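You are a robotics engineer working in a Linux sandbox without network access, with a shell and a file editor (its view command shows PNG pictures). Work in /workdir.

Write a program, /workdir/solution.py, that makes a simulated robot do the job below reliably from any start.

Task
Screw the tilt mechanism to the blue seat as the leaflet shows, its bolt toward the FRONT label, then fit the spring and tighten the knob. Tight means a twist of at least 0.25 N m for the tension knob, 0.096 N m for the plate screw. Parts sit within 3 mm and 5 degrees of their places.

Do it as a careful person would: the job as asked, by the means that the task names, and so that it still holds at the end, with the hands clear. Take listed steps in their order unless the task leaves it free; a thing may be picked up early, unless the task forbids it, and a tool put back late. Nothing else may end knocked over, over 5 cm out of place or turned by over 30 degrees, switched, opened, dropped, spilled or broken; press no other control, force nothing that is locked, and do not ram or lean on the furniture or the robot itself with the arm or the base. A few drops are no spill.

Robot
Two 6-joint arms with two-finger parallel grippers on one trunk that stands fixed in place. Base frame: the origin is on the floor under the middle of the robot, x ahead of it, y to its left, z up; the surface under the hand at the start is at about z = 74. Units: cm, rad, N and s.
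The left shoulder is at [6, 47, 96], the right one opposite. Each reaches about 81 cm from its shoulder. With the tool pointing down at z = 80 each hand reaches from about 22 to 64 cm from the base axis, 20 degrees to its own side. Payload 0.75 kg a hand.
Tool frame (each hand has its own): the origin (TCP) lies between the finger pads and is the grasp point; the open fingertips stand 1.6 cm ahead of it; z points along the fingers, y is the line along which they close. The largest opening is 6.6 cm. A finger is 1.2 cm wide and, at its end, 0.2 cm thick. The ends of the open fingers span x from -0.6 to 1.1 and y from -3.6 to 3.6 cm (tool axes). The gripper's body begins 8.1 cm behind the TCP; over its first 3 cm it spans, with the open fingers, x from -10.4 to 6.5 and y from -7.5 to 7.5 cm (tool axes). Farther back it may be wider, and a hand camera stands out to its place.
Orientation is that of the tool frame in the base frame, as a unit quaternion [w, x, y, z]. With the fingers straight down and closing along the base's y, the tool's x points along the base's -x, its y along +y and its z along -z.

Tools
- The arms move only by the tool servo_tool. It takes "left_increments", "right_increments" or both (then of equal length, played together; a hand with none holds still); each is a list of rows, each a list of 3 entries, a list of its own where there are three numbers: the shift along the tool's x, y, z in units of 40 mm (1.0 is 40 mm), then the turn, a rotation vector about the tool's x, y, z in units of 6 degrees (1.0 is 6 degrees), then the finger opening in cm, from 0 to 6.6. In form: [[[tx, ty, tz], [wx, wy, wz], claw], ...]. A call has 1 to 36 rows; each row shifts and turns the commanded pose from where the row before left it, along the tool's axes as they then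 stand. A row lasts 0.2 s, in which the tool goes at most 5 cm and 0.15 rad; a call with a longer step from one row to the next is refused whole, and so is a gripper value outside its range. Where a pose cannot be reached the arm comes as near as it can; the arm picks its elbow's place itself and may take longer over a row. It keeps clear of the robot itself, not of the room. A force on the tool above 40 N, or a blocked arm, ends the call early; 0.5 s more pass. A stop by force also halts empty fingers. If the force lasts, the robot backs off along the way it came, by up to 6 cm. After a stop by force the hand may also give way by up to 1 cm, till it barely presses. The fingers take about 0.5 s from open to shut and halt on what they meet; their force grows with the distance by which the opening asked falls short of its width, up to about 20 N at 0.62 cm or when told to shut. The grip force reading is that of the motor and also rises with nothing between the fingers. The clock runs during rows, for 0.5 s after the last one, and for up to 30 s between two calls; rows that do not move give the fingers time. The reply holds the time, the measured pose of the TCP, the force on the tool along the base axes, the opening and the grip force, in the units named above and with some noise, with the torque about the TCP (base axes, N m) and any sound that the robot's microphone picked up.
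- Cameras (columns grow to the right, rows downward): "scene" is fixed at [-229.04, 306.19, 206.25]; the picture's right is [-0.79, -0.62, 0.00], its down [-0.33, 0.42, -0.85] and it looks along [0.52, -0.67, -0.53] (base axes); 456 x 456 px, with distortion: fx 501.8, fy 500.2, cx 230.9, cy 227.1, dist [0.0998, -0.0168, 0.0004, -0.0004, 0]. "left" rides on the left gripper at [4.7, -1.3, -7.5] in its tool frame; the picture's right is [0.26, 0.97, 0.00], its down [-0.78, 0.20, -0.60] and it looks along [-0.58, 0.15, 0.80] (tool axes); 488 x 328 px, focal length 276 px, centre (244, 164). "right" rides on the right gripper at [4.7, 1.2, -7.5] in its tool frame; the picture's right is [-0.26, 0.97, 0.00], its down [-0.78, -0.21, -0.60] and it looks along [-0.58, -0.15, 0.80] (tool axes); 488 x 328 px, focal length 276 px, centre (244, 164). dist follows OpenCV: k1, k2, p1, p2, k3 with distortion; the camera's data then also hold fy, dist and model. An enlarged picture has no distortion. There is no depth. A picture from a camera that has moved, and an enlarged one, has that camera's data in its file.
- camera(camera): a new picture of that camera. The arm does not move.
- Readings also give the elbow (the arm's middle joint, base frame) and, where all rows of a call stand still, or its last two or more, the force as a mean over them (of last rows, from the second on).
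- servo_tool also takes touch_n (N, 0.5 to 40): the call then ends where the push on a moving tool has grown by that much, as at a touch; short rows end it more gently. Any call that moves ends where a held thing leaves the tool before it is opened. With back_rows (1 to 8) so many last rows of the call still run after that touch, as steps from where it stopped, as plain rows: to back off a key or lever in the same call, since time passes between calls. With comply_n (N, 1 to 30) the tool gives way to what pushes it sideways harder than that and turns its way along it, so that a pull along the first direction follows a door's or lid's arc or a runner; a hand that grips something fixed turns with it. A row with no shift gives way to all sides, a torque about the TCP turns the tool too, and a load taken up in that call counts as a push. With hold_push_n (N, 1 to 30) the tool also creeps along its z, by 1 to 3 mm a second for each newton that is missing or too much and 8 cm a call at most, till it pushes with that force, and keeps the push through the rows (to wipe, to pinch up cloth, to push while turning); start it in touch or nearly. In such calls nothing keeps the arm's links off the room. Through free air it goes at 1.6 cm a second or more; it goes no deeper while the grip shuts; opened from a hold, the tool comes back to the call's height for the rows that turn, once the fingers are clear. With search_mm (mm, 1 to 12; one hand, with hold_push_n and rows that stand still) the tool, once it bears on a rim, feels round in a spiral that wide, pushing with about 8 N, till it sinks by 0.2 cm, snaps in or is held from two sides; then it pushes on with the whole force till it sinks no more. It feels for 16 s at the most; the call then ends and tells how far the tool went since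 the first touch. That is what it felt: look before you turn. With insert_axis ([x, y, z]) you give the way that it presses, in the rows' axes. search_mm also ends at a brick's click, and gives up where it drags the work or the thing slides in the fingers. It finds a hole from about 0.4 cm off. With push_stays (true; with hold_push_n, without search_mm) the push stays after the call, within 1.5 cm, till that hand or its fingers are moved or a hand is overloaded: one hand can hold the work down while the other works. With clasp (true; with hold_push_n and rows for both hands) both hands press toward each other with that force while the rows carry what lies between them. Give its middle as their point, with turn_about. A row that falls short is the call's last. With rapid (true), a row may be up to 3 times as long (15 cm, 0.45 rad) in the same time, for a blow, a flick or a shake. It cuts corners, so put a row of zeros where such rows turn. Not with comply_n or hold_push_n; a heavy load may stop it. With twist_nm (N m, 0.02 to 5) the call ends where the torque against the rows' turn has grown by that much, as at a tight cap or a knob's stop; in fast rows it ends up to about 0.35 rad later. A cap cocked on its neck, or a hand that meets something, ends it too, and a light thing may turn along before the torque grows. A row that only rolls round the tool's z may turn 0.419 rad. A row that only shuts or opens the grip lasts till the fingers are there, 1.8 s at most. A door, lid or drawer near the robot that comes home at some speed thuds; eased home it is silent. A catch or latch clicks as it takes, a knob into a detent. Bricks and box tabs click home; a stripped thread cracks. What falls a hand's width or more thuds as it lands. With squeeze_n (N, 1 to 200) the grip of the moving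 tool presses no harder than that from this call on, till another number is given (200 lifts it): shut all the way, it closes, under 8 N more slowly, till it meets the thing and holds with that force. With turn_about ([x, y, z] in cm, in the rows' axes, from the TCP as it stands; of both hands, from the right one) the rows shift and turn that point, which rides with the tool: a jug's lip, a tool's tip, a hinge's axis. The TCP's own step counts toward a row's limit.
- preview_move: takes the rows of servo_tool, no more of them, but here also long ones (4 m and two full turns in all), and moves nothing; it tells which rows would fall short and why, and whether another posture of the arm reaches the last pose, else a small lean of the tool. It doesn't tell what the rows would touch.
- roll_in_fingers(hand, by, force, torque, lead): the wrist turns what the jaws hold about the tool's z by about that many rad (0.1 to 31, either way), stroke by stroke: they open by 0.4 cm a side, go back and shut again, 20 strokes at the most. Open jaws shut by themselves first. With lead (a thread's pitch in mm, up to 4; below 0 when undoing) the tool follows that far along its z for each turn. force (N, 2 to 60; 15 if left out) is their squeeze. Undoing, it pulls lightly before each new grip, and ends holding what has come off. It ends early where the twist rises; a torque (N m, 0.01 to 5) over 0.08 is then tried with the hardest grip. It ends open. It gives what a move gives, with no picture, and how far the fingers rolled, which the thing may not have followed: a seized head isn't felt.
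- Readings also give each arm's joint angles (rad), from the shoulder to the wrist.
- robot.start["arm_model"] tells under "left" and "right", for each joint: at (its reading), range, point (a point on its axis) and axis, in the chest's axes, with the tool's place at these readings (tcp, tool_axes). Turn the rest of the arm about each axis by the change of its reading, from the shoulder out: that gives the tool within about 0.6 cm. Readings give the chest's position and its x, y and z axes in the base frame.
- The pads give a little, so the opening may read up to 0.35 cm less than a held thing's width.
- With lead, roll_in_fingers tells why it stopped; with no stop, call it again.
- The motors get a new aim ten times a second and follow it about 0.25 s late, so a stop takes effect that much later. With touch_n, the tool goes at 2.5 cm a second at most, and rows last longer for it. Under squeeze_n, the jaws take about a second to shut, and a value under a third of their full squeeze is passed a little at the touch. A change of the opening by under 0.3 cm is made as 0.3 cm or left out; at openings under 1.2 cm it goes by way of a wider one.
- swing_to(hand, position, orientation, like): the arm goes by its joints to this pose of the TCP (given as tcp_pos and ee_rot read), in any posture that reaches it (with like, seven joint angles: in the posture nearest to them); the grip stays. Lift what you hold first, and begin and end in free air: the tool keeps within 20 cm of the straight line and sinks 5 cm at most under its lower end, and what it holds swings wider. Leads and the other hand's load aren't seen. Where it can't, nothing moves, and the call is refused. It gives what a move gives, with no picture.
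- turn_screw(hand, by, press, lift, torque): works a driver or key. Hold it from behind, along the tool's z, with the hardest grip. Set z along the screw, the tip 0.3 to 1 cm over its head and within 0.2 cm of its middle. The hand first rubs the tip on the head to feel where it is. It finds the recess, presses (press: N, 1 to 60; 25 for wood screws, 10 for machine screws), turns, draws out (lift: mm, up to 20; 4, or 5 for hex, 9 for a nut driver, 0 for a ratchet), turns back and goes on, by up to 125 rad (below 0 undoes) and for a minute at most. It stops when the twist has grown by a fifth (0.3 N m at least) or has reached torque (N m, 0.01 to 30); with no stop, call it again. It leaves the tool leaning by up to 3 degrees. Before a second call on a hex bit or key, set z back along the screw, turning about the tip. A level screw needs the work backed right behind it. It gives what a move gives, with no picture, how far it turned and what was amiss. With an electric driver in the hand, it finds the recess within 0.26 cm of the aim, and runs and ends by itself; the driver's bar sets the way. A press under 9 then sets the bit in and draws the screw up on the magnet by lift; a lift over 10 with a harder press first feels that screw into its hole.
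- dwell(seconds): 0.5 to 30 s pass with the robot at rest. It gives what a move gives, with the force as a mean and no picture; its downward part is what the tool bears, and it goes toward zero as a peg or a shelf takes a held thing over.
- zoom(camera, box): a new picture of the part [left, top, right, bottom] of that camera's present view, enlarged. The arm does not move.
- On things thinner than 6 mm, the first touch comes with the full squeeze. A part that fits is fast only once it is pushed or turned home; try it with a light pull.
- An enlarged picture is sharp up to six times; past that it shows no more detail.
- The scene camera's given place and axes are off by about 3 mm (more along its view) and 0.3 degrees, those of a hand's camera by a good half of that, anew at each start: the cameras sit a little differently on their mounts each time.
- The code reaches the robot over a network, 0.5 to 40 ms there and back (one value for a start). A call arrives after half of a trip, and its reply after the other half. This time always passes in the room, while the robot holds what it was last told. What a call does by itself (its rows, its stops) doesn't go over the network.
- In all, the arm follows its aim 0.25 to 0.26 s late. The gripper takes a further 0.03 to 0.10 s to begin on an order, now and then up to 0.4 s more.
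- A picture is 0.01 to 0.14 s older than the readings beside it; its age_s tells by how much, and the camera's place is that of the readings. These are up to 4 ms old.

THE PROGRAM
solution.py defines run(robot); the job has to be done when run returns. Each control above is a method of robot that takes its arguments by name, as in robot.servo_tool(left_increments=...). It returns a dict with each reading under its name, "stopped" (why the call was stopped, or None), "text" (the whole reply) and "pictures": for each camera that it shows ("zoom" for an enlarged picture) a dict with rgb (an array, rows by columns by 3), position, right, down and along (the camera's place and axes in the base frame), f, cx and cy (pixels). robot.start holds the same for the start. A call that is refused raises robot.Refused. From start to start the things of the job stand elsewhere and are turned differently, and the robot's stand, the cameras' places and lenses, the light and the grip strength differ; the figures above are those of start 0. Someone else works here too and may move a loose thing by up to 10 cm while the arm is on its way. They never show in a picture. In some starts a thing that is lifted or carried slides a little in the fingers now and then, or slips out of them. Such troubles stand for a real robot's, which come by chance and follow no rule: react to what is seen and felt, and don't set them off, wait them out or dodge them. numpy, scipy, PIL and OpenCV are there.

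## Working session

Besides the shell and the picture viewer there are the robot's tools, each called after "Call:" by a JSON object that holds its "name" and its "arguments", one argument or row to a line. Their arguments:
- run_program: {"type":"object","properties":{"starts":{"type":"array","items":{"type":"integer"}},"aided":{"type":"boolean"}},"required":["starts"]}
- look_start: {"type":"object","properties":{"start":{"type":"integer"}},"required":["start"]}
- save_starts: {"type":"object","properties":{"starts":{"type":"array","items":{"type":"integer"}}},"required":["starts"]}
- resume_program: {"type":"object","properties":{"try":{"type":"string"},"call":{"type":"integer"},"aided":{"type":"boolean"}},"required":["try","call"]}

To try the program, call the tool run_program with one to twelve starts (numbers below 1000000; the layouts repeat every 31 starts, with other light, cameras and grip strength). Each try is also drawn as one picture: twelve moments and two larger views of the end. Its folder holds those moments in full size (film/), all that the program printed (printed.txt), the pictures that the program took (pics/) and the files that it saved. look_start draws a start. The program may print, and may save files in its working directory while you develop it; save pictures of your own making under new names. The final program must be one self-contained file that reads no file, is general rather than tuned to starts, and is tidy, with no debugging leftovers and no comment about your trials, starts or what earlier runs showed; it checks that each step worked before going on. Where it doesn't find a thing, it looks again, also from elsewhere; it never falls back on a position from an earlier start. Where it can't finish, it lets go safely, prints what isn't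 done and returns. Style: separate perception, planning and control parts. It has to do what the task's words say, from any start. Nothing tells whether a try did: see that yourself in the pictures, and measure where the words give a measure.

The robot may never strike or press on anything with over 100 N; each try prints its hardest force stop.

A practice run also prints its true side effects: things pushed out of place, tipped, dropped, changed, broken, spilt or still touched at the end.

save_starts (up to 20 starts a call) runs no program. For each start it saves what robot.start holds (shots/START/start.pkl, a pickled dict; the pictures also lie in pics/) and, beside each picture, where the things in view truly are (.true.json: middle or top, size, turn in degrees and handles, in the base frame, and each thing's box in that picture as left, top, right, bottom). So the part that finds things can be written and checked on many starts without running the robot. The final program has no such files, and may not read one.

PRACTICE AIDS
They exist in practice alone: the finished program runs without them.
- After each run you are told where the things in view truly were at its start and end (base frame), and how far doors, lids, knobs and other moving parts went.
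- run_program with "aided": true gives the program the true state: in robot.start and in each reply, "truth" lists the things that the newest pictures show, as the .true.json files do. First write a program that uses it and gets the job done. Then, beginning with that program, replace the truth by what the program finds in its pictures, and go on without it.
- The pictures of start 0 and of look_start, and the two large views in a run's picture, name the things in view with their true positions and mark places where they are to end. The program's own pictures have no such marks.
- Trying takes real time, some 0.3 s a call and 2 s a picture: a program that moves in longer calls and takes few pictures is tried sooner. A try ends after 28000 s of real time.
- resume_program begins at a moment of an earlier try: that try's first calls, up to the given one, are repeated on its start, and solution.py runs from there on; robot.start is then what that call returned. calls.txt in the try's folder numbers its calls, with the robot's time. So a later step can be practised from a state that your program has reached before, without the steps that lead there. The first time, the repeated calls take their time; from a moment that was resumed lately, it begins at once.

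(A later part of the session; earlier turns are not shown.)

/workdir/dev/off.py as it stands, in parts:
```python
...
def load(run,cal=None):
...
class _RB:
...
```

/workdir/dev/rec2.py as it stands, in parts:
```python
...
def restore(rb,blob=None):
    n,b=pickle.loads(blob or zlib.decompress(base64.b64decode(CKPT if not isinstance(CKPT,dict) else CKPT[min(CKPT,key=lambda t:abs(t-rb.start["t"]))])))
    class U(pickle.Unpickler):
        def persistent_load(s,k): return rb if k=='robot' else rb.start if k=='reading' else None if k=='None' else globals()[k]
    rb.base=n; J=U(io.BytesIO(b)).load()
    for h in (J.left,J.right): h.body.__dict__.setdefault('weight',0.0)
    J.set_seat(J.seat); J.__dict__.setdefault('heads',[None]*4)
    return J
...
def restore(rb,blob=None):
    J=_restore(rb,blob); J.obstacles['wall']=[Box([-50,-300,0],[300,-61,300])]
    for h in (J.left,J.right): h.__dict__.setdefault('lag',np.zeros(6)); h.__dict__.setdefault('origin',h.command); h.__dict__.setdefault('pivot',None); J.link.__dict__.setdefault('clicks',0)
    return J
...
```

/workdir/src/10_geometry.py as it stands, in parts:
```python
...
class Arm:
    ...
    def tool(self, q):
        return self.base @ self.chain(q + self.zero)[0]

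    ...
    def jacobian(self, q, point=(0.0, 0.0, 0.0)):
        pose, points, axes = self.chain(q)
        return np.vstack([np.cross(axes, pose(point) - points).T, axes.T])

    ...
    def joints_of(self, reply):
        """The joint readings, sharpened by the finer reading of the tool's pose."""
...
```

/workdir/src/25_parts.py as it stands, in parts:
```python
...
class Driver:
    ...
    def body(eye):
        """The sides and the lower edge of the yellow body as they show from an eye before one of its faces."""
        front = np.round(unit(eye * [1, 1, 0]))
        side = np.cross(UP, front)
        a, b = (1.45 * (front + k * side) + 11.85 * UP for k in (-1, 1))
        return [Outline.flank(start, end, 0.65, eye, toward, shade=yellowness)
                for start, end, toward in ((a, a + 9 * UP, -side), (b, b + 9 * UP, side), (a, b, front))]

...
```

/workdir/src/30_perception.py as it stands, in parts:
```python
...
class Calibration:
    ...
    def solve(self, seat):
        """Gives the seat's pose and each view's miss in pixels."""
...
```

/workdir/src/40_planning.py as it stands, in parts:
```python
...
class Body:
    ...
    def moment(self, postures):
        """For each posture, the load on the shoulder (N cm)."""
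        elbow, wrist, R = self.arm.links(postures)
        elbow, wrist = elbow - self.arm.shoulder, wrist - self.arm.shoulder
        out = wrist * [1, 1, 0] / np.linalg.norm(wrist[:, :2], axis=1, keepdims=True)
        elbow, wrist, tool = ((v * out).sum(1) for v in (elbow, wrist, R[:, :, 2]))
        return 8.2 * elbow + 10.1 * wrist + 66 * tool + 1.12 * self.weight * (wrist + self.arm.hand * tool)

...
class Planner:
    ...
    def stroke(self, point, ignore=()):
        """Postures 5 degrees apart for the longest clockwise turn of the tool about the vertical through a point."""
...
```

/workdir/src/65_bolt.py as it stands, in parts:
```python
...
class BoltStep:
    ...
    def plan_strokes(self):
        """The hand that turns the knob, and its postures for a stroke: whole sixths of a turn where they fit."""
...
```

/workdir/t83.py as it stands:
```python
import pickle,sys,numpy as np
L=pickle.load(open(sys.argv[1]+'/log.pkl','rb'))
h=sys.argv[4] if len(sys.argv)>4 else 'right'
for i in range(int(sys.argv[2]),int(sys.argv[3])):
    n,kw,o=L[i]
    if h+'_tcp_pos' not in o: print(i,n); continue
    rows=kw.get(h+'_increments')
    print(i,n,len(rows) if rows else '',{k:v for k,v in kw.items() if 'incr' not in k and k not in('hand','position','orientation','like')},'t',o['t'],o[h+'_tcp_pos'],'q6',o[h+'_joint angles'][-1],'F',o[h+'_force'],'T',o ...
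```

```bash
cd /workdir && python t83.py runs/112_start218 1466 1500 right | cut -c1-150;  python t83.py runs/112_start218 1680 1712 right | cut -c1-150; grep -n "def lead" -A16 src/50_control.py
```

```text
1466 servo_tool 3 {} t 1540.4 [57.72, -9.67, 99.33] q6 0.487 F [3.4, 2.0, -1.5] T [0.06, -0.02, 0.1] gap 6.56 0.0  []
1467 swing_to  {} t 1541.8 [59.73, -1.04, 100.34] q6 -0.169 F [-4.8, -3.2, 0.5] T [0.02, -0.01, -0.14] gap 6.56 0.3  []
1468 swing_to  {} t 1543.2 [61.17, 0.24, 94.57] q6 -0.84 F [0.2, -0.5, -0.4] T [0.02, 0.03, 0.02] gap 6.56 0.0  []
1469 swing_to  {} t 1544.0 [61.79, -0.53, 94.91] q6 -0.826 F [1.1, 0.9, 0.2] T [0.1, -0.03, -0.09] gap 6.56 0.1  []
1470 swing_to  {} t 1544.8 [60.97, 0.24, 93.88] q6 -0.85 F [4.9, 2.8, -2.0] T [-0.11, 0.03, 0.08] gap 6.56 0.1  []
1471 swing_to  {} t 1545.6 [61.96, -0.55, 95.03] q6 -0.831 F [0.9, 1.4, 0.3] T [0.02, 0.02, 0.0] gap 6.56 0.0  []
1472 swing_to  {} t 1546.5 [61.12, 0.21, 94.19] q6 -0.86 F [6.7, 2.7, -1.3] T [-0.1, 0.05, 0.07] gap 6.56 0.2  []
1473 swing_to  {} t 1547.2 [61.9, -0.58, 94.84] q6 -0.822 F [-2.7, -0.5, -0.3] T [0.07, 0.0, -0.05] gap 6.56 0.0  []
1474 swing_to  {} t 1548.1 [61.02, 0.22, 93.58] q6 -0.869 F [3.8, 3.3, -0.1] T [-0.1, 0.0, 0.09] gap 6.56 0.0  []
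1475 servo_tool 8 {} t 1550.2 [61.2, 0.4, 89.84] q6 -0.995 F [0.8, 0.3, 1.1] T [-0.11, 0.06, 0.08] gap 6.56 0.0  []
1476 servo_tool 3 {} t 1551.5 [61.27, 0.35, 89.77] q6 -0.995 F [0.8, 0.2, 4.6] T [-0.09, 0.01, 0.11] gap 5.19 32.8  []
1477 servo_tool 36 {'twist_nm': 0.42} t 1559.3 [61.89, -0.85, 88.58] q6 1.033 F [-10.3, -10.7, 2.6] T [0.1, -0.05, 0.09] gap 5.17 32.0  []
1478 servo_tool 2 {'twist_nm': 0.42} t 1560.2 [61.85, -0.83, 88.55] q6 1.051 F [-10.3, -10.6, 2.6] T [0.13, -0.06, 0.14] gap 5.17 31.4  []
1479 swing_to  {} t 1561.0 [61.83, -0.84, 88.58] q6 1.044 F [-2.9, -2.4, -3.2] T [-0.03, -0.14, -0.02] gap 5.17 32.0  []
1480 servo_tool 3 {} t 1562.3 [61.88, -0.79, 88.76] q6 1.044 F [-4.0, -3.4, -1.2] T [-0.01, -0.02, 0.05] gap 6.56 0.1  []
1481 servo_tool 14 {} t 1565.7 [61.39, 0.21, 89.89] q6 -0.976 F [-7.1, -4.1, 1.1] T [0.04, -0.04, -0.04] gap 6.56 0.0  []
1482 servo_tool 3 {} t 1567.0 [61.29, 0.34, 89.92] q6 -0.983 F [-8.6, -4.0, 1.4] T [0.05, -0.13, -0.15] gap 5.2 32.3  []
1483 servo_tool 36 {'twist_nm': 0.42} t 1574.8 [61.85, -0.83, 88.71] q6 1.038 F [-9.9, -9.9, 2.7] T [0.08, -0.04, 0.15] gap 5.2 32.7  []
1484 servo_tool 2 {'twist_nm': 0.42} t 1575.7 [61.8, -0.79, 88.68] q6 1.049 F [-11.5, -11.4, 3.4] T [0.09, -0.02, 0.15] gap 5.2 33.1  []
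1485 swing_to  {} t 1576.5 [61.79, -0.81, 88.69] q6 1.035 F [-4.5, -6.2, 0.1] T [0.02, -0.19, 0.05] gap 5.2 32.4  []
1486 servo_tool 3 {} t 1577.8 [61.87, -0.78, 88.83] q6 1.04 F [1.1, 0.9, -1.4] T [-0.05, 0.02, -0.08] gap 6.6 0.1  []
1487 servo_tool 14 {} t 1581.2 [61.42, 0.25, 89.91] q6 -0.976 F [-7.1, -4.4, 0.2] T [0.02, -0.05, -0.05] gap 6.6 0.0  []
1488 servo_tool 3 {} t 1582.5 [61.34, 0.31, 89.92] q6 -0.99 F [-2.3, -2.6, 0.0] T [-0.14, 0.07, -0.02] gap 5.2 33.1  []
1489 servo_tool 36 {'twist_nm': 0.42} t 1590.3 [61.88, -0.85, 88.72] q6 1.047 F [-8.8, -9.4, 2.2] T [0.11, 0.04, 0.12] gap 5.2 32.3  []
1490 servo_tool 2 {'twist_nm': 0.42} t 1591.2 [61.83, -0.82, 88.69] q6 1.059 F [-10.6, -10.2, 3.0] T [0.08, -0.03, 0.1] gap 5.2 32.5  []
1491 swing_to  {} t 1592.0 [61.79, -0.82, 88.7] q6 1.051 F [-4.7, -5.5, -0.6] T [0.03, -0.14, 0.06] gap 5.2 32.8  []
1492 servo_tool 3 {} t 1593.3 [61.8, -0.84, 88.75] q6 1.052 F [-1.3, -0.4, -0.5] T [-0.02, 0.04, -0.03] gap 6.6 0.0  []
1493 servo_tool 14 {} t 1596.8 [61.4, 0.25, 89.87] q6 -0.99 F [-7.0, -3.5, 0.5] T [0.04, -0.06, -0.06] gap 6.6 0.1  []
1494 servo_tool 3 {} t 1598.1 [61.35, 0.27, 89.9] q6 -0.99 F [-4.5, -2.3, 1.6] T [-0.1, 0.02, 0.04] gap 5.2 32.6  []
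1495 servo_tool 36 {'twist_nm': 0.42} t 1605.9 [61.86, -0.84, 88.66] q6 1.042 F [-10.9, -10.4, 2.0] T [0.1, -0.08, 0.07] gap 5.2 32.5  []
1496 servo_tool 2 {'twist_nm': 0.42} t 1606.8 [61.81, -0.81, 88.64] q6 1.052 F [-9.3, -9.6, 2.8] T [0.13, -0.06, 0.1] gap 5.2 32.9  []
1497 swing_to  {} t 1607.6 [61.79, -0.81, 88.63] q6 1.045 F [-4.2, -5.1, -0.1] T [0.03, -0.14, 0.02] gap 5.2 32.9  []
1498 servo_tool 3 {} t 1608.9 [61.81, -0.82, 88.68] q6 1.045 F [-0.2, -0.8, -0.4] T [-0.03, 0.07, -0.01] gap 6.6 0.2  []
1499 servo_tool 14 {} t 1612.3 [61.37, 0.23, 89.84] q6 -0.988 F [-6.6, -4.0, 1.5] T [-0.01, -0.1, -0.06] gap 6.6 0.0  []
1680 servo_tool 3 {} t 2081.0 [61.48, 0.15, 89.9] q6 -0.988 F [-0.9, -0.2, 1.4] T [-0.22, 0.02, -0.04] gap 5.17 32.6  []
1681 servo_tool 36 {'twist_nm': 0.42} t 2088.7 [61.65, -0.54, 88.71] q6 1.031 F [-6.1, -6.2, 1.6] T [-0.02, 0.17, 0.09] gap 5.15 32.3  []
1682 servo_tool 2 {'twist_nm': 0.42} t 2089.7 [61.6, -0.49, 88.68] q6 1.054 F [-6.5, -6.0, 2.5] T [0.01, 0.17, 0.15] gap 5.15 32.6  []
1683 swing_to  {} t 2090.4 [61.61, -0.49, 88.67] q6 1.045 F [-3.6, -4.4, 0.2] T [0.01, -0.27, 0.01] gap 5.15 32.6  []
1684 servo_tool 3 {} t 2091.8 [61.63, -0.5, 88.72] q6 1.045 F [-1.0, -0.9, -0.2] T [-0.03, 0.11, -0.03] gap 6.54 0.0  []
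1685 servo_tool 14 {} t 2095.1 [61.45, 0.32, 89.97] q6 -0.976 F [-7.0, -3.2, -0.1] T [0.06, -0.04, -0.07] gap 6.54 0.1  []
1686 servo_tool 3 {} t 2096.4 [61.5, 0.23, 90.0] q6 -0.981 F [-1.3, -1.1, 1.5] T [-0.25, 0.02, -0.05] gap 5.17 33.0  []
1687 servo_tool 36 {'twist_nm': 0.42} t 2104.2 [61.68, -0.5, 88.78] q6 1.037 F [-10.1, -9.0, 4.2] T [0.01, 0.2, 0.12] gap 5.17 33.1  []
1688 servo_tool 2 {'twist_nm': 0.42} t 2105.1 [61.64, -0.47, 88.77] q6 1.056 F [-7.4, -7.1, 2.8] T [0.08, 0.15, 0.14] gap 5.17 32.7  []
1689 swing_to  {} t 2105.9 [61.63, -0.46, 88.77] q6 1.045 F [-4.0, -5.5, -0.5] T [0.07, -0.26, 0.09] gap 5.17 33.1  []
1690 servo_tool 3 {} t 2107.2 [61.7, -0.46, 89.03] q6 1.045 F [-3.7, -3.7, -0.1] T [0.0, -0.01, 0.01] gap 6.56 0.1  []
1691 servo_tool 14 {} t 2110.7 [61.41, 0.31, 89.89] q6 -0.99 F [-6.6, -3.7, 0.9] T [0.06, -0.01, -0.06] gap 6.56 0.1  []
1692 servo_tool 3 {} t 2112.0 [61.48, 0.2, 89.9] q6 -0.993 F [-1.8, -1.2, 2.0] T [-0.23, 0.01, -0.08] gap 5.17 32.6  []
1693 servo_tool 36 {'twist_nm': 0.42} t 2118.5 [61.49, 0.07, 89.13] q6 -0.485 F [-4.2, -3.0, 0.6] T [-0.19, -0.19, -0.37] gap 5.17 33.2 stopped in row
1694 swing_to  {} t 2119.2 [61.49, 0.08, 89.13] q6 -0.49 F [-4.6, -4.0, -1.0] T [0.12, -0.2, -0.14] gap 5.17 32.7  []
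1695 servo_tool 3 {} t 2120.6 [61.49, 0.11, 89.21] q6 -0.494 F [-2.8, -1.6, 0.6] T [0.0, -0.06, -0.01] gap 6.56 0.0  []
1696 servo_tool 6 {} t 2122.3 [61.37, 0.29, 89.92] q6 -0.974 F [-6.4, -4.1, 0.5] T [0.07, -0.05, -0.08] gap 6.56 0.0  []
1697 servo_tool 3 {} t 2123.7 [61.43, 0.23, 89.93] q6 -0.983 F [-2.5, -2.6, 1.3] T [-0.12, -0.08, -0.06] gap 5.29 33.2  []
1698 servo_tool 36 {'twist_nm': 0.35} t 2124.8 [61.43, 0.24, 89.93] q6 -0.983 F [-3.8, -1.4, -2.7] T [0.12, -0.19, -0.35] gap 5.29 32.7 stopped in row
1699 swing_to  {} t 2125.6 [61.43, 0.23, 89.92] q6 -0.983 F [-2.2, -0.5, -3.9] T [0.01, -0.01, -0.09] gap 5.29 33.1  []
1700 servo_tool 3 {} t 2126.7 [61.44, 0.24, 89.96] q6 -0.984 F [-3.1, -1.1, -1.1] T [0.01, -0.03, -0.08] gap 6.6 0.1  []
1701 servo_tool 3 {} t 2127.8 [61.45, 0.22, 90.02] q6 -0.984 F [-3.2, -1.1, -0.1] T [-0.01, -0.08, -0.03] gap 6.6 0.1  []
1702 servo_tool 6 {} t 2129.6 [61.42, 0.16, 93.51] q6 -0.857 F [1.1, 0.3, -0.8] T [0.07, -0.04, -0.09] gap 6.6 0.1  []
1703 swing_to  {} t 2130.9 [61.5, -0.15, 93.85] q6 -0.784 F [7.4, 4.1, -1.0] T [-0.02, 0.08, 0.07] gap 6.6 0.0  []
1704 swing_to  {} t 2131.7 [61.55, -0.54, 94.38] q6 -0.7 F [8.5, 4.9, -0.2] T [0.0, 0.05, 0.1] gap 6.6 0.0  []
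1705 swing_to  {} t 2132.5 [61.53, -0.99, 94.86] q6 -0.623 F [8.8, 5.2, -1.0] T [0.0, 0.06, 0.06] gap 6.6 0.0  []
1706 swing_to  {} t 2133.3 [61.41, -1.35, 95.26] q6 -0.545 F [8.6, 4.9, -0.4] T [0.02, 0.08, 0.1] gap 6.6 0.1  []
1707 swing_to  {} t 2134.1 [61.29, -1.71, 95.66] q6 -0.468 F [6.7, 4.3, -1.0] T [0.08, -0.03, -0.09] gap 6.6 0.2  []
1708 swing_to  {} t 2134.9 [61.06, -2.27, 96.02] q6 -0.387 F [8.6, 4.9, 0.0] T [-0.03, 0.08, 0.04] gap 6.6 0.0  []
1709 swing_to  {} t 2136.5 [57.9, -6.53, 97.31] q6 0.789 F [-0.5, -0.2, 0.5] T [-0.02, -0.05, -0.08] gap 6.6 0.0  []
1710 dwell  {'seconds': 0.5} t 2137.5 [57.87, -6.48, 97.38] q6 0.789 F [1.0, 1.3, 1.8] T [-0.08, -0.04, -0.1] gap 6.6 0.0  []
1711 zoom
151:    def lead(self, commands, pace=0.12, **options):
152-        """Sends the joints through close-set commands, the first being the present one; pace is a row's turn."""
153-        poses, rows = [self.arm.chain(q)[0] for q in commands], []
154-        for i, (a, b) in enumerate(zip(poses, poses[1:])):
155-            ease = 2 if i in (0, len(poses) - 2) else 1
156-            parts = ease * math.ceil(max(norm(b.p - a.p) / 3, norm(log_rot(a.R.T @ b.R)) / pace, 0.1))
157-            for k in range(parts):
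158-                step = a.toward(b, k / parts).inverse() @ a.toward(b, (k + 1) / parts)
159-                rows.append([(step.p / 4).tolist(), (log_rot(step.R) / deg(6)).tolist(), self.opening])
160-        self.command = commands[-1]
161-        self.play(rows, **options)
162-
163-    def follow(self, path, pace=0.12, **options):
164-        """Goes smoothly through close-set postures, the first being the present one."""
165-        commands = [b + self.offset(b, np.clip((b - a) / 0.002, -1, 1)) for a, b in zip(path, path[1:])]
166-        self.lead([self.command] + commands, pace, **options)
167-
```

```bash
cd /workdir && cat > t109.py <<'E'
exec(open('dev/off.py').read())
import sys,re
np.set_printoptions(precision=2,suppress=True)
dbg=lambda *a: None
run='runs/'+sys.argv[1]
L=pickle.load(open(run+'/log.pkl','rb')); J=restore(_RB(L[-1][2] if 'left_tcp_pos' in L[-1][2] else L[0][2]),open(run+'/knob.ck','rb').read())
B=J.B; hand,stroke=B.plan_strokes(); A=hand.arm; goal=A.tool(stroke[0]).p
print(run,hand.name,len(stroke),goal,'lean',round(np.degrees(np.arccos(-A.tool(stroke[0]).R[2,2]))),'moment',hand.body.moment(np.array(stroke)).round()[::3])
ids=[i for i,(n,kw,o) in enumerate(L) if 'twist_nm' in kw and 'twist_nm' not in L[i-1][1]]
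P=lambda i:A.tool(A.joints_of(L[i][2])).p-goal
for i in ids[:2]+ids[len(ids)//2:][:1]+ids[-4:-3]:
    j=i
    while 'twist_nm' in L[j+1][1]: j+=1
    print(' open',P(i-2),'shut',P(i-1),'end',P(j),'F',np.array(L[j][2][hand.name+'_force']).round(),'relax',P(j+1),'open',P(j+2))
Jm=A.jacobian(stroke[-1])[:3]; C=Jm@np.diag(1/hand.STIFFNESS)@Jm.T; w,v=np.linalg.eigh(C); print(' stiffness',1/w,v.T)
E
for s in 112_start218 112_start215 112_start205 112_start211 112_start189 112_start196 111_start174; do python t109.py $s; done
```

```text
runs/112_start218 right 13 [61.24  1.18 89.07] lean 55 moment [890. 867. 859. 867. 890.]
 open [-0.    0.13  0.25] shut [0.05 0.07 0.18] end [ 0.13 -0.07  0.14] F [-10. -11.   3.] relax [ 0.12 -0.09  0.17] open [ 0.16 -0.04  0.35]
 open [ 0.19 -0.06  0.31] shut [0.09 0.07 0.33] end [ 0.08 -0.03  0.27] F [-12. -11.   3.] relax [ 0.09 -0.07  0.29] open [ 0.15 -0.02  0.42]
 open [ 0.19 -0.09  0.25] shut [ 0.19 -0.07  0.29] end [-0.01  0.1   0.22] F [-9. -9.  3.] relax [-0.02  0.08  0.23] open [0.05 0.13 0.48]
 open [ 0.25 -0.09  0.3 ] shut [ 0.26 -0.14  0.31] end [-0.15  0.28  0.26] F [-6. -6.  2.] relax [-0.14  0.27  0.26] open [-0.12  0.26  0.31]
 stiffness [72.15  3.17  1.28] [[ 0.76  0.61 -0.22]
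 [ 0.16  0.15  0.98]
 [-0.63  0.78 -0.01]]
runs/112_start215 right 13 [58.26  1.15 89.07] lean 55 moment [855. 832. 825. 832. 855.]
 open [ 0.06 -0.07  0.05] shut [ 0.02 -0.03  0.01] end [ 0.04 -0.03  0.01] F [-5. -7.  1.] relax [ 0.02 -0.03 -0.01] open [ 0.    0.09 -0.03]
 open [-0.14  0.18  0.07] shut [-0.01  0.11  0.07] end [ 0.09 -0.03  0.08] F [-1. -2.  1.] relax [ 0.1  -0.03  0.04] open [ 0.11 -0.01  0.07]
 open [-0.06  0.12  0.1 ] shut [-0.07  0.15  0.12] end [ 0.13 -0.1   0.11] F [-8. -9.  3.] relax [ 0.13 -0.1   0.1 ] open [ 0.11 -0.05  0.07]
 open [0.02 0.03 0.13] shut [-0.09  0.13  0.07] end [ 0.12 -0.16  0.06] F [-6. -8.  2.] relax [ 0.11 -0.14  0.04] open [ 0.13 -0.11  0.08]
 stiffness [65.86  3.25  1.34] [[ 0.72  0.65 -0.23]
 [ 0.17  0.15  0.97]
 [-0.67  0.74  0.  ]]
runs/112_start205 right 13 [58.46 -1.21 89.08] lean 55 moment [834. 811. 804. 811. 834.]
 open [ 0.06  0.05 -0.03] shut [ 0.05  0.08 -0.06] end [ 0.08 -0.   -0.1 ] F [-5. -6.  1.] relax [ 0.1  0.  -0.1] open [ 0.15 -0.02 -0.02]
 open [ 0.16 -0.08 -0.01] shut [ 0.05  0.03 -0.04] end [ 0.07 -0.01 -0.05] F [-6. -6.  0.] relax [ 0.07 -0.02 -0.04] open [ 0.08 -0.02 -0.02]
 open [ 0.15 -0.08  0.07] shut [ 0.14 -0.05  0.09] end [0.04 0.06 0.08] F [-3. -4.  1.] relax [0.04 0.06 0.07] open [0.08 0.04 0.12]
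 open [ 0.1  -0.12  0.01] shut [ 0.13 -0.13  0.02] end [-0.04  0.11 -0.  ] F [-6. -6.  2.] relax [-0.04  0.1  -0.  ] open [-0.04  0.1   0.01]
 stiffness [58.82  3.36  1.41] [[ 0.74  0.62 -0.27]
 [ 0.21  0.17  0.96]
 [-0.64  0.77  0.01]]
runs/112_start211 right 13 [57.33 -5.41 89.07] lean 48 moment [791. 770. 763. 770. 791.]
 open [ 0.   -0.03 -0.05] shut [-0.02 -0.04 -0.09] end [-0.01  0.05 -0.12] F [-2. -3. -0.] relax [-0.    0.04 -0.13] open [-0.    0.04 -0.1 ]
 open [0.08 0.04 0.09] shut [0.02 0.11 0.09] end [0.08 0.05 0.1 ] F [-1. -3. -0.] relax [0.06 0.05 0.09] open [0.08 0.05 0.12]
 open [0.03 0.12 0.1 ] shut [0.   0.14 0.15] end [0.14 0.02 0.1 ] F [-1. -2.  2.] relax [0.14 0.02 0.09] open [0.15 0.02 0.13]
 open [0.03 0.08 0.06] shut [0.   0.13 0.08] end [ 0.12 -0.06  0.05] F [-3. -4.  1.] relax [ 0.12 -0.03  0.04] open [ 0.13 -0.04  0.08]
 stiffness [48.92  3.59  1.53] [[ 0.74  0.6  -0.3 ]
 [ 0.24  0.18  0.95]
 [-0.63  0.78  0.01]]
runs/112_start189 right 13 [56.02 -0.74 89.08] lean 48 moment [823. 802. 795. 802. 823.]
 open [-0.02  0.05 -0.03] shut [ 0.    0.02 -0.08] end [ 0.03 -0.05 -0.07] F [-5. -6.  1.] relax [ 0.03 -0.05 -0.07] open [ 0.07 -0.01  0.01]
 open [ 0.02 -0.12  0.03] shut [ 0.01 -0.04  0.04] end [ 0.01 -0.04  0.02] F [-5. -6.  2.] relax [-0.   -0.05  0.04] open [ 0.07 -0.03  0.09]
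 open [ 0.09 -0.03  0.04] shut [0.09 0.04 0.02] end [ 0.14 -0.03  0.05] F [-4. -4. -0.] relax [ 0.14 -0.05  0.06] open [ 0.2  -0.04  0.07]
 open [ 0.05 -0.01  0.08] shut [0.03 0.02 0.09] end [ 0.12 -0.05  0.08] F [ 0. -0. -0.] relax [ 0.12 -0.05  0.07] open [ 0.15 -0.02  0.12]
 stiffness [53.93  3.42  1.44] [[ 0.72  0.64 -0.28]
 [ 0.21  0.18  0.96]
 [-0.67  0.75  0.  ]]
runs/112_start196 right 25 [53.01 -5.96 89.08] lean 48 moment [809. 768. 735. 715. 707. 715. 736. 768. 809.]
 open [ 0.    0.03 -0.02] shut [ 0.03 -0.   -0.16] end [ 0.03 -0.   -0.15] F [ 4.  4. -2.] relax [ 0.03 -0.01 -0.15] open [ 0.03 -0.04 -0.18]
 open [ 0.03 -0.   -0.15] shut [ 0.03 -0.01 -0.15] end [ 0.03 -0.04 -0.18] F [-5. -7.  1.] relax [ 0.02 -0.05 -0.17] open [ 0.04 -0.03 -0.16]
 open [-0.11 -0.13 -0.15] shut [-0.11 -0.13 -0.15] end [-0.19  0.15 -0.18] F [-5. -6.  1.] relax [-0.19  0.15 -0.16] open [-0.14  0.12 -0.2 ]
 open [ 0.12 -0.17 -0.13] shut [ 0.1  -0.18 -0.12] end [-0.1  -0.08 -0.17] F [-3. -1. -0.] relax [-0.12 -0.09 -0.17] open [-0.15  0.14 -0.18]
 stiffness [35.48  4.08  1.72] [[ 0.73  0.61 -0.32]
 [ 0.21  0.24  0.95]
 [-0.66  0.75 -0.04]]
runs/111_start174 right 13 [58.45 -1.16 89.07] lean 55 moment [834. 811. 804. 811. 834.]
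 open [ 0.01 -0.17  0.03] shut [-0.02 -0.14 -0.06] end [-0.08  0.04 -0.05] F [-8. -7.  2.] relax [-0.09  0.04 -0.04] open [-0.06  0.03  0.  ]
 open [ 0.11 -0.13  0.05] shut [ 0.06 -0.07  0.04] end [-0.02  0.02  0.04] F [-4. -5.  1.] relax [-0.01  0.03  0.04] open [0.02 0.02 0.08]
 open [ 0.11 -0.12  0.03] shut [ 0.13 -0.1   0.02] end [-0.01  0.02  0.03] F [-4. -5.  2.] relax [-0.01  0.03  0.03] open [0.01 0.02 0.08]
 open [ 0.15 -0.1   0.11] shut [ 0.16 -0.07  0.1 ] end [0.05 0.04 0.12] F [-5. -4.  3.] relax [0.05 0.04 0.11] open [0.11 0.04 0.17]
 stiffness [58.78  3.36  1.41] [[ 0.74  0.62 -0.27]
 [ 0.21  0.16  0.96]
 [-0.64  0.77  0.01]]
```

```bash
cd /workdir && cat > t110.py <<'E'
exec(open('dev/off.py').read())
import sys,re
np.set_printoptions(precision=2,suppress=True)
dbg=lambda *a: None
run='runs/'+sys.argv[1]
L=pickle.load(open(run+'/log.pkl','rb')); J=restore(_RB(L[-1][2] if 'left_tcp_pos' in L[-1][2] else L[0][2]),open(run+'/knob.ck','rb').read())
B=J.B; hand,stroke=B.plan_strokes(); A=hand.arm; goal=A.tool(stroke[0]).p
ids=[i for i,(n,kw,o) in enumerate(L) if 'twist_nm' in kw and L[i-1][0]=='servo_tool' and 'twist_nm' not in L[i-1][1]]
P=lambda i:A.tool(A.joints_of(L[i][2]))
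out=[]
for i in ids:
    j=i
    while 'twist_nm' in L[j+1][1] or L[j+1][0]=='swing_to': j+=1
    a,b=P(i-1),P(j); R=(b.R@a.R.T)[:2,:2]
    if R[0,0]<0.77: out.append(np.linalg.solve(np.eye(2)-R,(b.p-goal)[:2]-R@(a.p-goal)[:2]))
out=np.array(out); print(run,len(stroke),len(out),*out[::max(1,len(out)//8)],out[-1], [l for l in open(run+'/o.txt') if ' knob 0' in l][-1][-28:].strip())
E
for s in 112_start218 112_start215 112_start205 112_start211 112_start189 112_start196 111_start174 112_start188 112_start194 112_start209; do python t110.py $s; done
```

```text
runs/112_start218 13 36 [-0.05 -0.07] [0.1  0.01] [0.11 0.1 ] [0.18 0.18] [0.13 0.18] [0.22 0.22] [0.4  0.28] [0.38 0.33] [0.36 0.38] [0.39 0.5 ] ob 0.46 [0.341 0.362 0.023]
runs/112_start215 13 36 [ 0.03 -0.03] [-0.11 -0.04] [-0.21 -0.08] [-0.16 -0.14] [-0.18 -0.17] [-0.18 -0.16] [-0.19 -0.17] [-0.17 -0.16] [-0.23 -0.19] [-0.22 -0.21] 0.59 [-0.225 -0.198 -0.005]
runs/112_start205 13 36 [0.01 0.  ] [ 0.1  -0.03] [0.15 0.03] [0.19 0.06] [0.18 0.11] [0.19 0.09] [0.29 0.11] [0.28 0.15] [0.3  0.15] [0.28 0.15] ob 0.61 [0.177 0.153 0.011]
runs/112_start211 13 36 [ 0.06 -0.01] [-0.01  0.02] [-0.03 -0.01] [-0.04 -0.02] [-0.04 -0.01] [-0.03 -0.  ] [-0.07 -0.06] [-0.04 -0.03] [-0.09 -0.06] [-0.09 -0.07] 0.74 [-0.103 -0.072 -0.048]
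runs/112_start189 13 37 [-0.04 -0.04] [ 0.01 -0.03] [ 0.05 -0.02] [ 0.06 -0.08] [ 0.06 -0.08] [ 0.05 -0.08] [ 0.04 -0.07] [ 0.04 -0.08] [ 0.05 -0.13] [ 0.03 -0.13] [ 0.03 -0.13] 0.45 [ 0.078 -0.099  0.007]
runs/112_start196 25 18 [ 0.01 -0.02] [0.04 0.  ] [0.07 0.03] [0.07 0.03] [0.09 0.03] [0.12 0.06] [0.12 0.06] [0.09 0.07] [0.05 0.04] [0.06 0.05] 0.70 [ 0.062  0.058 -0.022]
runs/111_start174 13 36 [0.09 0.01] [0.17 0.04] [0.17 0.07] [0.17 0.06] [0.15 0.09] [0.19 0.07] [0.22 0.07] [0.22 0.08] [0.23 0.09] [0.23 0.08] 0.60 [ 0.188  0.095 -0.03 ]
runs/112_start188 25 18 [-0.04  0.02] [-0.05 -0.  ] [-0.03 -0.01] [-0.01 -0.02] [-0.   -0.01] [-0.01 -0.02] [-0.   -0.03] [-0.   -0.04] [ 0.01 -0.02] [-0.   -0.02] 0.59 [-0.025 -0.017  0.031]
runs/112_start194 61 8 [-0.03 -0.03] [-0.04 -0.01] [-0.04 -0.01] [-0.06 -0.01] [-0.06  0.03] [-0.08  0.04] [-0.07  0.01] [-0.04  0.  ] [-0.04  0.  ] 0.73 [-0.016  0.031 -0.013]
runs/112_start209 25 18 [ 0.01 -0.03] [-0.02 -0.04] [-0.01 -0.01] [-0.01 -0.04] [-0.02 -0.02] [-0.   -0.02] [-0.05 -0.02] [-0.02 -0.03] [-0.02 -0.01] [-0.02 -0.03] 0.51 [-0.005 -0.027  0.021]
```

```bash
cd /workdir && cmp solution.py final_0915.py && echo same && wc -l solution.py && ls src && grep -n "nearer" src/*.py
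```

```text
same
3248 solution.py
10_geometry.py
20_vision.py
25_parts.py
30_perception.py
40_planning.py
50_control.py
60_task.py
61_salvage.py
62_mechanism.py
63_screws.py
64_driver.py
65_bolt.py
70_main.py
src/40_planning.py:227:        """A random posture round another one, likelier above it and nearer to the robot."""
src/60_task.py:32:    def nearer(self, point):
src/61_salvage.py:32:        hand, spots = bench.nearer(spot), []
src/61_salvage.py:121:            frame = Pose(spot, rot_z(bench.nearer(spot).arm.bearing(spot) + deg(turn)))
src/63_screws.py:140:                self.heads[k] = self.standing(bench.nearer(spot), k)
src/64_driver.py:318:        hand = self.bench.nearer(spot)
src/64_driver.py:354:        """Of some screws, those for a hand: all if the right one reaches them, else those nearer to its shoulder."""
src/65_bolt.py:63:            looker = bench.nearer(bench.places[kind].p)
```

```bash
cd /workdir && cat src/65_bolt.py
```

```text
Carry = namedtuple("Carry", "cost hand place take put spot")


class BoltStep:
    """Puts the spring and the knob on the bolt, and tightens the knob."""

    TWISTS = (0.42, 0.35)   # N m: what ends a stroke, and the next one that confirms it
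    TURNS = 7

    def __init__(self, bench):
        self.bench = bench
        self.salvage = Salvage(bench)
        self.bolt = None

    def find_bolt(self):
        bench = self.bench
        for half in (0.6, 1.2, 0.8):
            if half == 0.8:
                bench.follow_work()
            spot = bench.places[Mechanism](Mechanism.BOLT)
            bolt = bench.inspect(bench.right, spot, lambda view: find_bolt(view, spot, half), views=4)
            if bolt is not None:
                self.bolt = bolt
                return
        if self.bolt is None:
            raise Failure("the bolt is not seen")

    def on_bolt(self, z):
        return np.r_[self.bolt[:2], z]

    def plan(self, kind, place, spot=None):
        """The best way to carry a thing from a place to the bolt, or to a given spot; None if there is none."""
        goal, ends, options = Pose(self.on_bolt(kind.SEATED) if spot is None else spot), [place], []
        if kind is Spring and place.R[2, 2] < 0.5:
            ends.append(place @ Pose(kind.HEIGHT * UP, rot_x(math.pi)))
        elif 0.5 < place.R[2, 2] <= 0.99:
            ends = [place @ Pose(R=rot_z(deg(turn))) for turn in range(0, 360, 20)]
        for hand in (self.bench.right, self.bench.left):
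            planner = hand.planner
            puts = planner.grips(kind, goal, self.bolt[2] + 2 - kind.SEATED, ignore=[Spring.NAME])
            for end in ends if puts else ():
                pair = planner.pair(planner.grips(kind, end, 7.5, head_on=True), puts)
                if pair is not None:
                    options.append(Carry(pair[0].cost + pair[1].cost - hand.arm.side, hand, end, *pair, spot))
        return min(options, key=lambda carry: carry.cost, default=None)

    def plan_relay(self, kind, place):
        """The best way to a free spot from where the thing can be carried to the bolt; None if there is none."""
        options = []
        for spot in self.salvage.free_spots(kind, place):
            second = self.plan(kind, Pose(spot))
            first = second and self.plan(kind, place, spot)
            if first:
                options.append(first._replace(cost=first.cost + second.cost))
        return min(options, key=lambda carry: carry.cost, default=None)

    def plan_standing(self, kind):
        """Finds a standing thing anew, and checks from just before the grip that it is still there; gives the plan."""
        bench = self.bench
        for attempt in range(6):
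            looker = bench.nearer(bench.places[kind].p)
            bench.park(bench.other(looker))
            shift, place = bench.look_again(looker, kind), bench.places[kind]
            carry = self.plan(kind, place) or self.plan_relay(kind, place)
            if carry is None:
                raise Failure(f"no grip carries the {kind.NAME} to the bolt")
            dbg('carry', carry.hand.name, carry.cost, carry.take.style, carry.spot)
            bench.make_room(carry.hand, carry.take.before)
            carry.hand.grip(kind.OPENING)
            carry.hand.travel(carry.take.before)
            if stands_at(carry.hand.picture(), kind, place) or (attempt and shift < 0.5):
                return carry
        raise Failure(f"the {kind.NAME} is not seen to stay at its place")

    def lower(self, hand, kind, foot, R, spots, within, start=1.2):
        """Lowers the held thing from a height over the bolt's end, at spot after spot, until it comes straight down to
        within some height of its level; gives that spot."""
        top = self.bolt[2] + start
        for spot in spots:
            def at(z):
                return Pose(np.r_[spot[:2], z] - R @ foot, R)

            if hand.pose(foot)[2] < top - 0.6:
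                hand.slide(hand.pose.shifted((top + 0.3 - hand.pose(foot)[2]) * UP), 0.6)
            hand.approach(at(top), foot, within=0.05, tries=4)
            for z in np.arange(kind.SEATED + 0.1, top - 0.7, 0.6)[::-1]:
                hand.step(at(z))
                if hand.pose(foot)[2] - z > 0.8:
                    break
            dbg('   lowered', spot - self.bolt, hand.pose(foot) - self.on_bolt(kind.SEATED), start)
            if hand.pose(foot)[2] < kind.SEATED + within and norm((hand.pose(foot) - spot)[:2]) < 0.7:
                return spot
        return None

    def put(self, hand, kind, foot, grip):
        """Puts the held thing over the bolt, feeling round about if it stops on the bolt's end; tells if it went on.

        The hand comes in as high as it can, for the thing may have slid down in the fingers.
        """
        path = hand.planner.line(grip.before, hand.arm.tool(grip.before).shifted(2.0 * UP))
        before, start = (path[-1], 3.0) if path is not None and path[-1][2] > 0.35 else (grip.before, 1.2)
        self.bench.make_room(hand, before)
        hand.travel(before)
        spot = self.lower(hand, kind, foot, grip.pose.R, round_about(self.bolt, 0.6), kind.SLACK, start)
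        if spot is None:
            hand.slide(hand.arm.tool(before), 0.8)
            return False
        if kind is Knob and hand.pose(foot)[2] > kind.SEATED + Knob.PERCH:
            self.lower(hand, kind, foot, grip.pose.R, round_about(spot, 0.18)[::-1], Knob.PERCH)
        hand.let_go(kind)
        return True

    def set_aside(self, hand, kind, held, style):
        """Stands the held thing on a free spot, to be taken anew from there; gives where it is then."""
        for spot in self.salvage.free_spots(kind, Pose(self.on_bolt(kind.SEATED))):
            grips = hand.planner.grips(kind, Pose(spot), 7.5, styles=[style])
            if grips and self.plan(kind, Pose(spot)):
                middle = self.salvage.set_down(hand, kind, held, Pose(spot), min(grips, key=lambda grip: grip.cost))
                self.bench.note(kind, Pose(spot))
                return middle
        raise Failure(f"the {kind.NAME} does not go over the bolt")

    def pictures(self, kind, z):
        """Pictures from several sides of the top of a thing whose foot is at a level on the bolt."""
        bench, top = self.bench, self.on_bolt(z + kind.HEIGHT)
        hand = min((bench.right, bench.left), key=lambda hand: norm(hand.pose.p - top))
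        return [hand.picture(top, 9.0) for _ in bench.watch(
            hand, top + grid([-2, 2], [-2, 2], 0.3), (17, 28), (deg(10), deg(40)), 3, 3, [kind.NAME, Mechanism.NAME])]

    def seated(self, kind):
        """Whether a thing is seen to rest on the bolt, where it is noted for now."""
        spot, finder = self.on_bolt(kind.SEATED), find_spring_on_bolt if kind is Spring else find_knob_on_bolt
        self.bench.note(kind, Pose(spot))
        return finder(self.pictures(kind, kind.SEATED), spot) is not None

    def plan_perched(self):
        """The way to take the knob anew if it is seen perched on the bolt's end, else None."""
        z = Knob.SEATED + Knob.PERCH
        place = find_perched_knob(self.pictures(Knob, z), self.on_bolt(z))
        return place and self.plan(Knob, place)

    def move(self, kind, carry):
        """Carries a thing as planned, and notes where it is to be looked for then."""
        bench, hand = self.bench, carry.hand
        bench.make_room(hand, carry.take.before)
        held = hand.pick_up(kind, carry.place, carry.take)
        if held is None:
            bench.lost = carry.place.p
        elif carry.spot is not None:
            bench.lost = self.salvage.set_down(hand, kind, held, Pose(carry.spot), carry.put)
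        elif self.put(hand, kind, held.p, carry.put):
            bench.lost = self.bolt
        else:
            bench.lost = self.set_aside(hand, kind, held, carry.put.style)
            self.find_bolt()

    def fit(self, kind):
        """Brings a thing onto the bolt, from where it stands or from wherever it falls on the way."""
        bench = self.bench
        if self.bolt is None:
            self.find_bolt()
        for _ in range(12):
            near = bench.lost is not None and norm((bench.lost - self.bolt)[:2]) < 4
            try:
                if bench.lost is None:
                    self.move(kind, self.plan_standing(kind))
                elif near and self.seated(kind):
                    bench.lost = None
                    return
                elif near and kind is Knob and (carry := self.plan_perched()):
                    self.move(kind, carry)
                else:
                    place = self.salvage.find(kind, bench.lost, [bench.places[Knob if kind is Spring else Spring].p])
                    bench.lost, carry = place.p, self.plan(kind, place) or self.plan_relay(kind, place)
                    if carry is not None:
                        self.move(kind, carry)
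                    else:
                        bench.lost = self.salvage.lay_out(kind, place, lambda other: self.plan(kind, other))
            except Dropped:
                bench.after_drop()
                dbg('TROUBLE', bench.lost)
        raise Failure(f"the {kind.NAME} could not be put on the bolt")

    def plan_strokes(self):
        """The hand that turns the knob, and its postures for a stroke: whole sixths of a turn where they fit."""
        point = self.on_bolt(Knob.SEATED + Knob.GRIP - Knob.TRAVEL / 2)
        hand, stroke = max(((hand, hand.planner.stroke(point, [Spring.NAME, Knob.NAME, "other arm"]))
                            for hand in (self.bench.right, self.bench.left)), key=lambda plan: (len(plan[1]) - 1) // 12)
        if len(stroke) < 6:
            raise Failure("no hand can turn the knob")
        spare = (len(stroke) - 1) % 12 if len(stroke) > 12 else 0
        return hand, stroke[spare // 2:][:len(stroke) - spare]

    @staticmethod
    def turn(hand, stroke, twist):
        """Turns what the hand grips through a stroke; tells if the twist ended that.

        The twist counts from the beginning of a call, so each part of the stroke begins slack.
        """
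        for k in range(0, len(stroke) - 1, 12):
            try:
                hand.follow(stroke[k:k + 13], deg(2.6), twist_nm=twist)
            except (Tight, Dropped) as end:
                return isinstance(end, Tight)
            finally:
                dbg('   part', k, hand.link.reading[hand.name + '_torque'], hand.link.reading[hand.name + '_force'], hand.gap)
                hand.relax()
        return False

    def wind(self):
        """Turns the knob, stroke by stroke, until two strokes in a row end by the twist. Tells if they did."""
        hand, stroke = self.plan_strokes()
        dbg('stroke', hand.name, len(stroke), stroke[0], stroke[-1], hand.arm.tool(stroke[0]).R[:, 2])
        begin = hand.arm.tool(stroke[0])
        forth = [hand.arm.solve(hand.arm.tool(q).shifted(-0.15 * UP * k / len(stroke)), q, 0.0)
                 for k, q in enumerate(stroke)]
        self.bench.park(self.bench.other(hand))
        hand.grip(Hand.OPEN)
        hand.travel(hand.planner.line(stroke[0], begin.shifted(5 * UP))[-1])
        hand.approach(begin.shifted(4.5 * UP), tries=3)
        hand.slide(begin, 0.8)
        steps = stops = 0
        while stops < 2 and steps * 5 < 360 * self.TURNS and Knob.WIDTHS[0] < hand.grip(0.0) < Knob.WIDTHS[1]:
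            stops = stops + 1 if self.turn(hand, forth, self.TWISTS[stops]) else 0
            reached, gripped = int(hand.planner.distance(np.array(stroke), hand.q).argmin()), hand.gap > Knob.WIDTHS[0]
            steps += max(reached, 3)
            dbg('turned', steps * 5, stops)
            hand.grip(Hand.OPEN)
            if not gripped:
                break
            if stops < 2 and reached:
                hand.follow(stroke[reached::-1])
        hand.grip(Hand.OPEN)
        hand.slide(hand.pose.shifted(5 * UP))
        return stops == 2

    def knob_level(self):
        """How high the knob's foot is on the bolt, whose place is noted anew."""
        for attempt in range(4):
            z = Knob.SEATED - Knob.TRAVEL * (0.3 if attempt % 2 else 1.0)
            foot = find_knob_on_bolt(self.pictures(Knob, z), self.on_bolt(z))
            if foot is not None:
                self.bolt = np.r_[foot[:2], self.bolt[2]]
                return foot[2]
            if attempt == 1 and self.bench.follow_work():
                self.bolt = self.bench.places[Mechanism](Mechanism.BOLT)
        raise Failure("the knob is not seen on the bolt")

    def tighten(self):
        for _ in range(3):
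            stopped = self.wind()
            if self.knob_level() < Knob.SEATED - 0.4 and stopped:
                return
        raise Failure("the knob is not tight")
```

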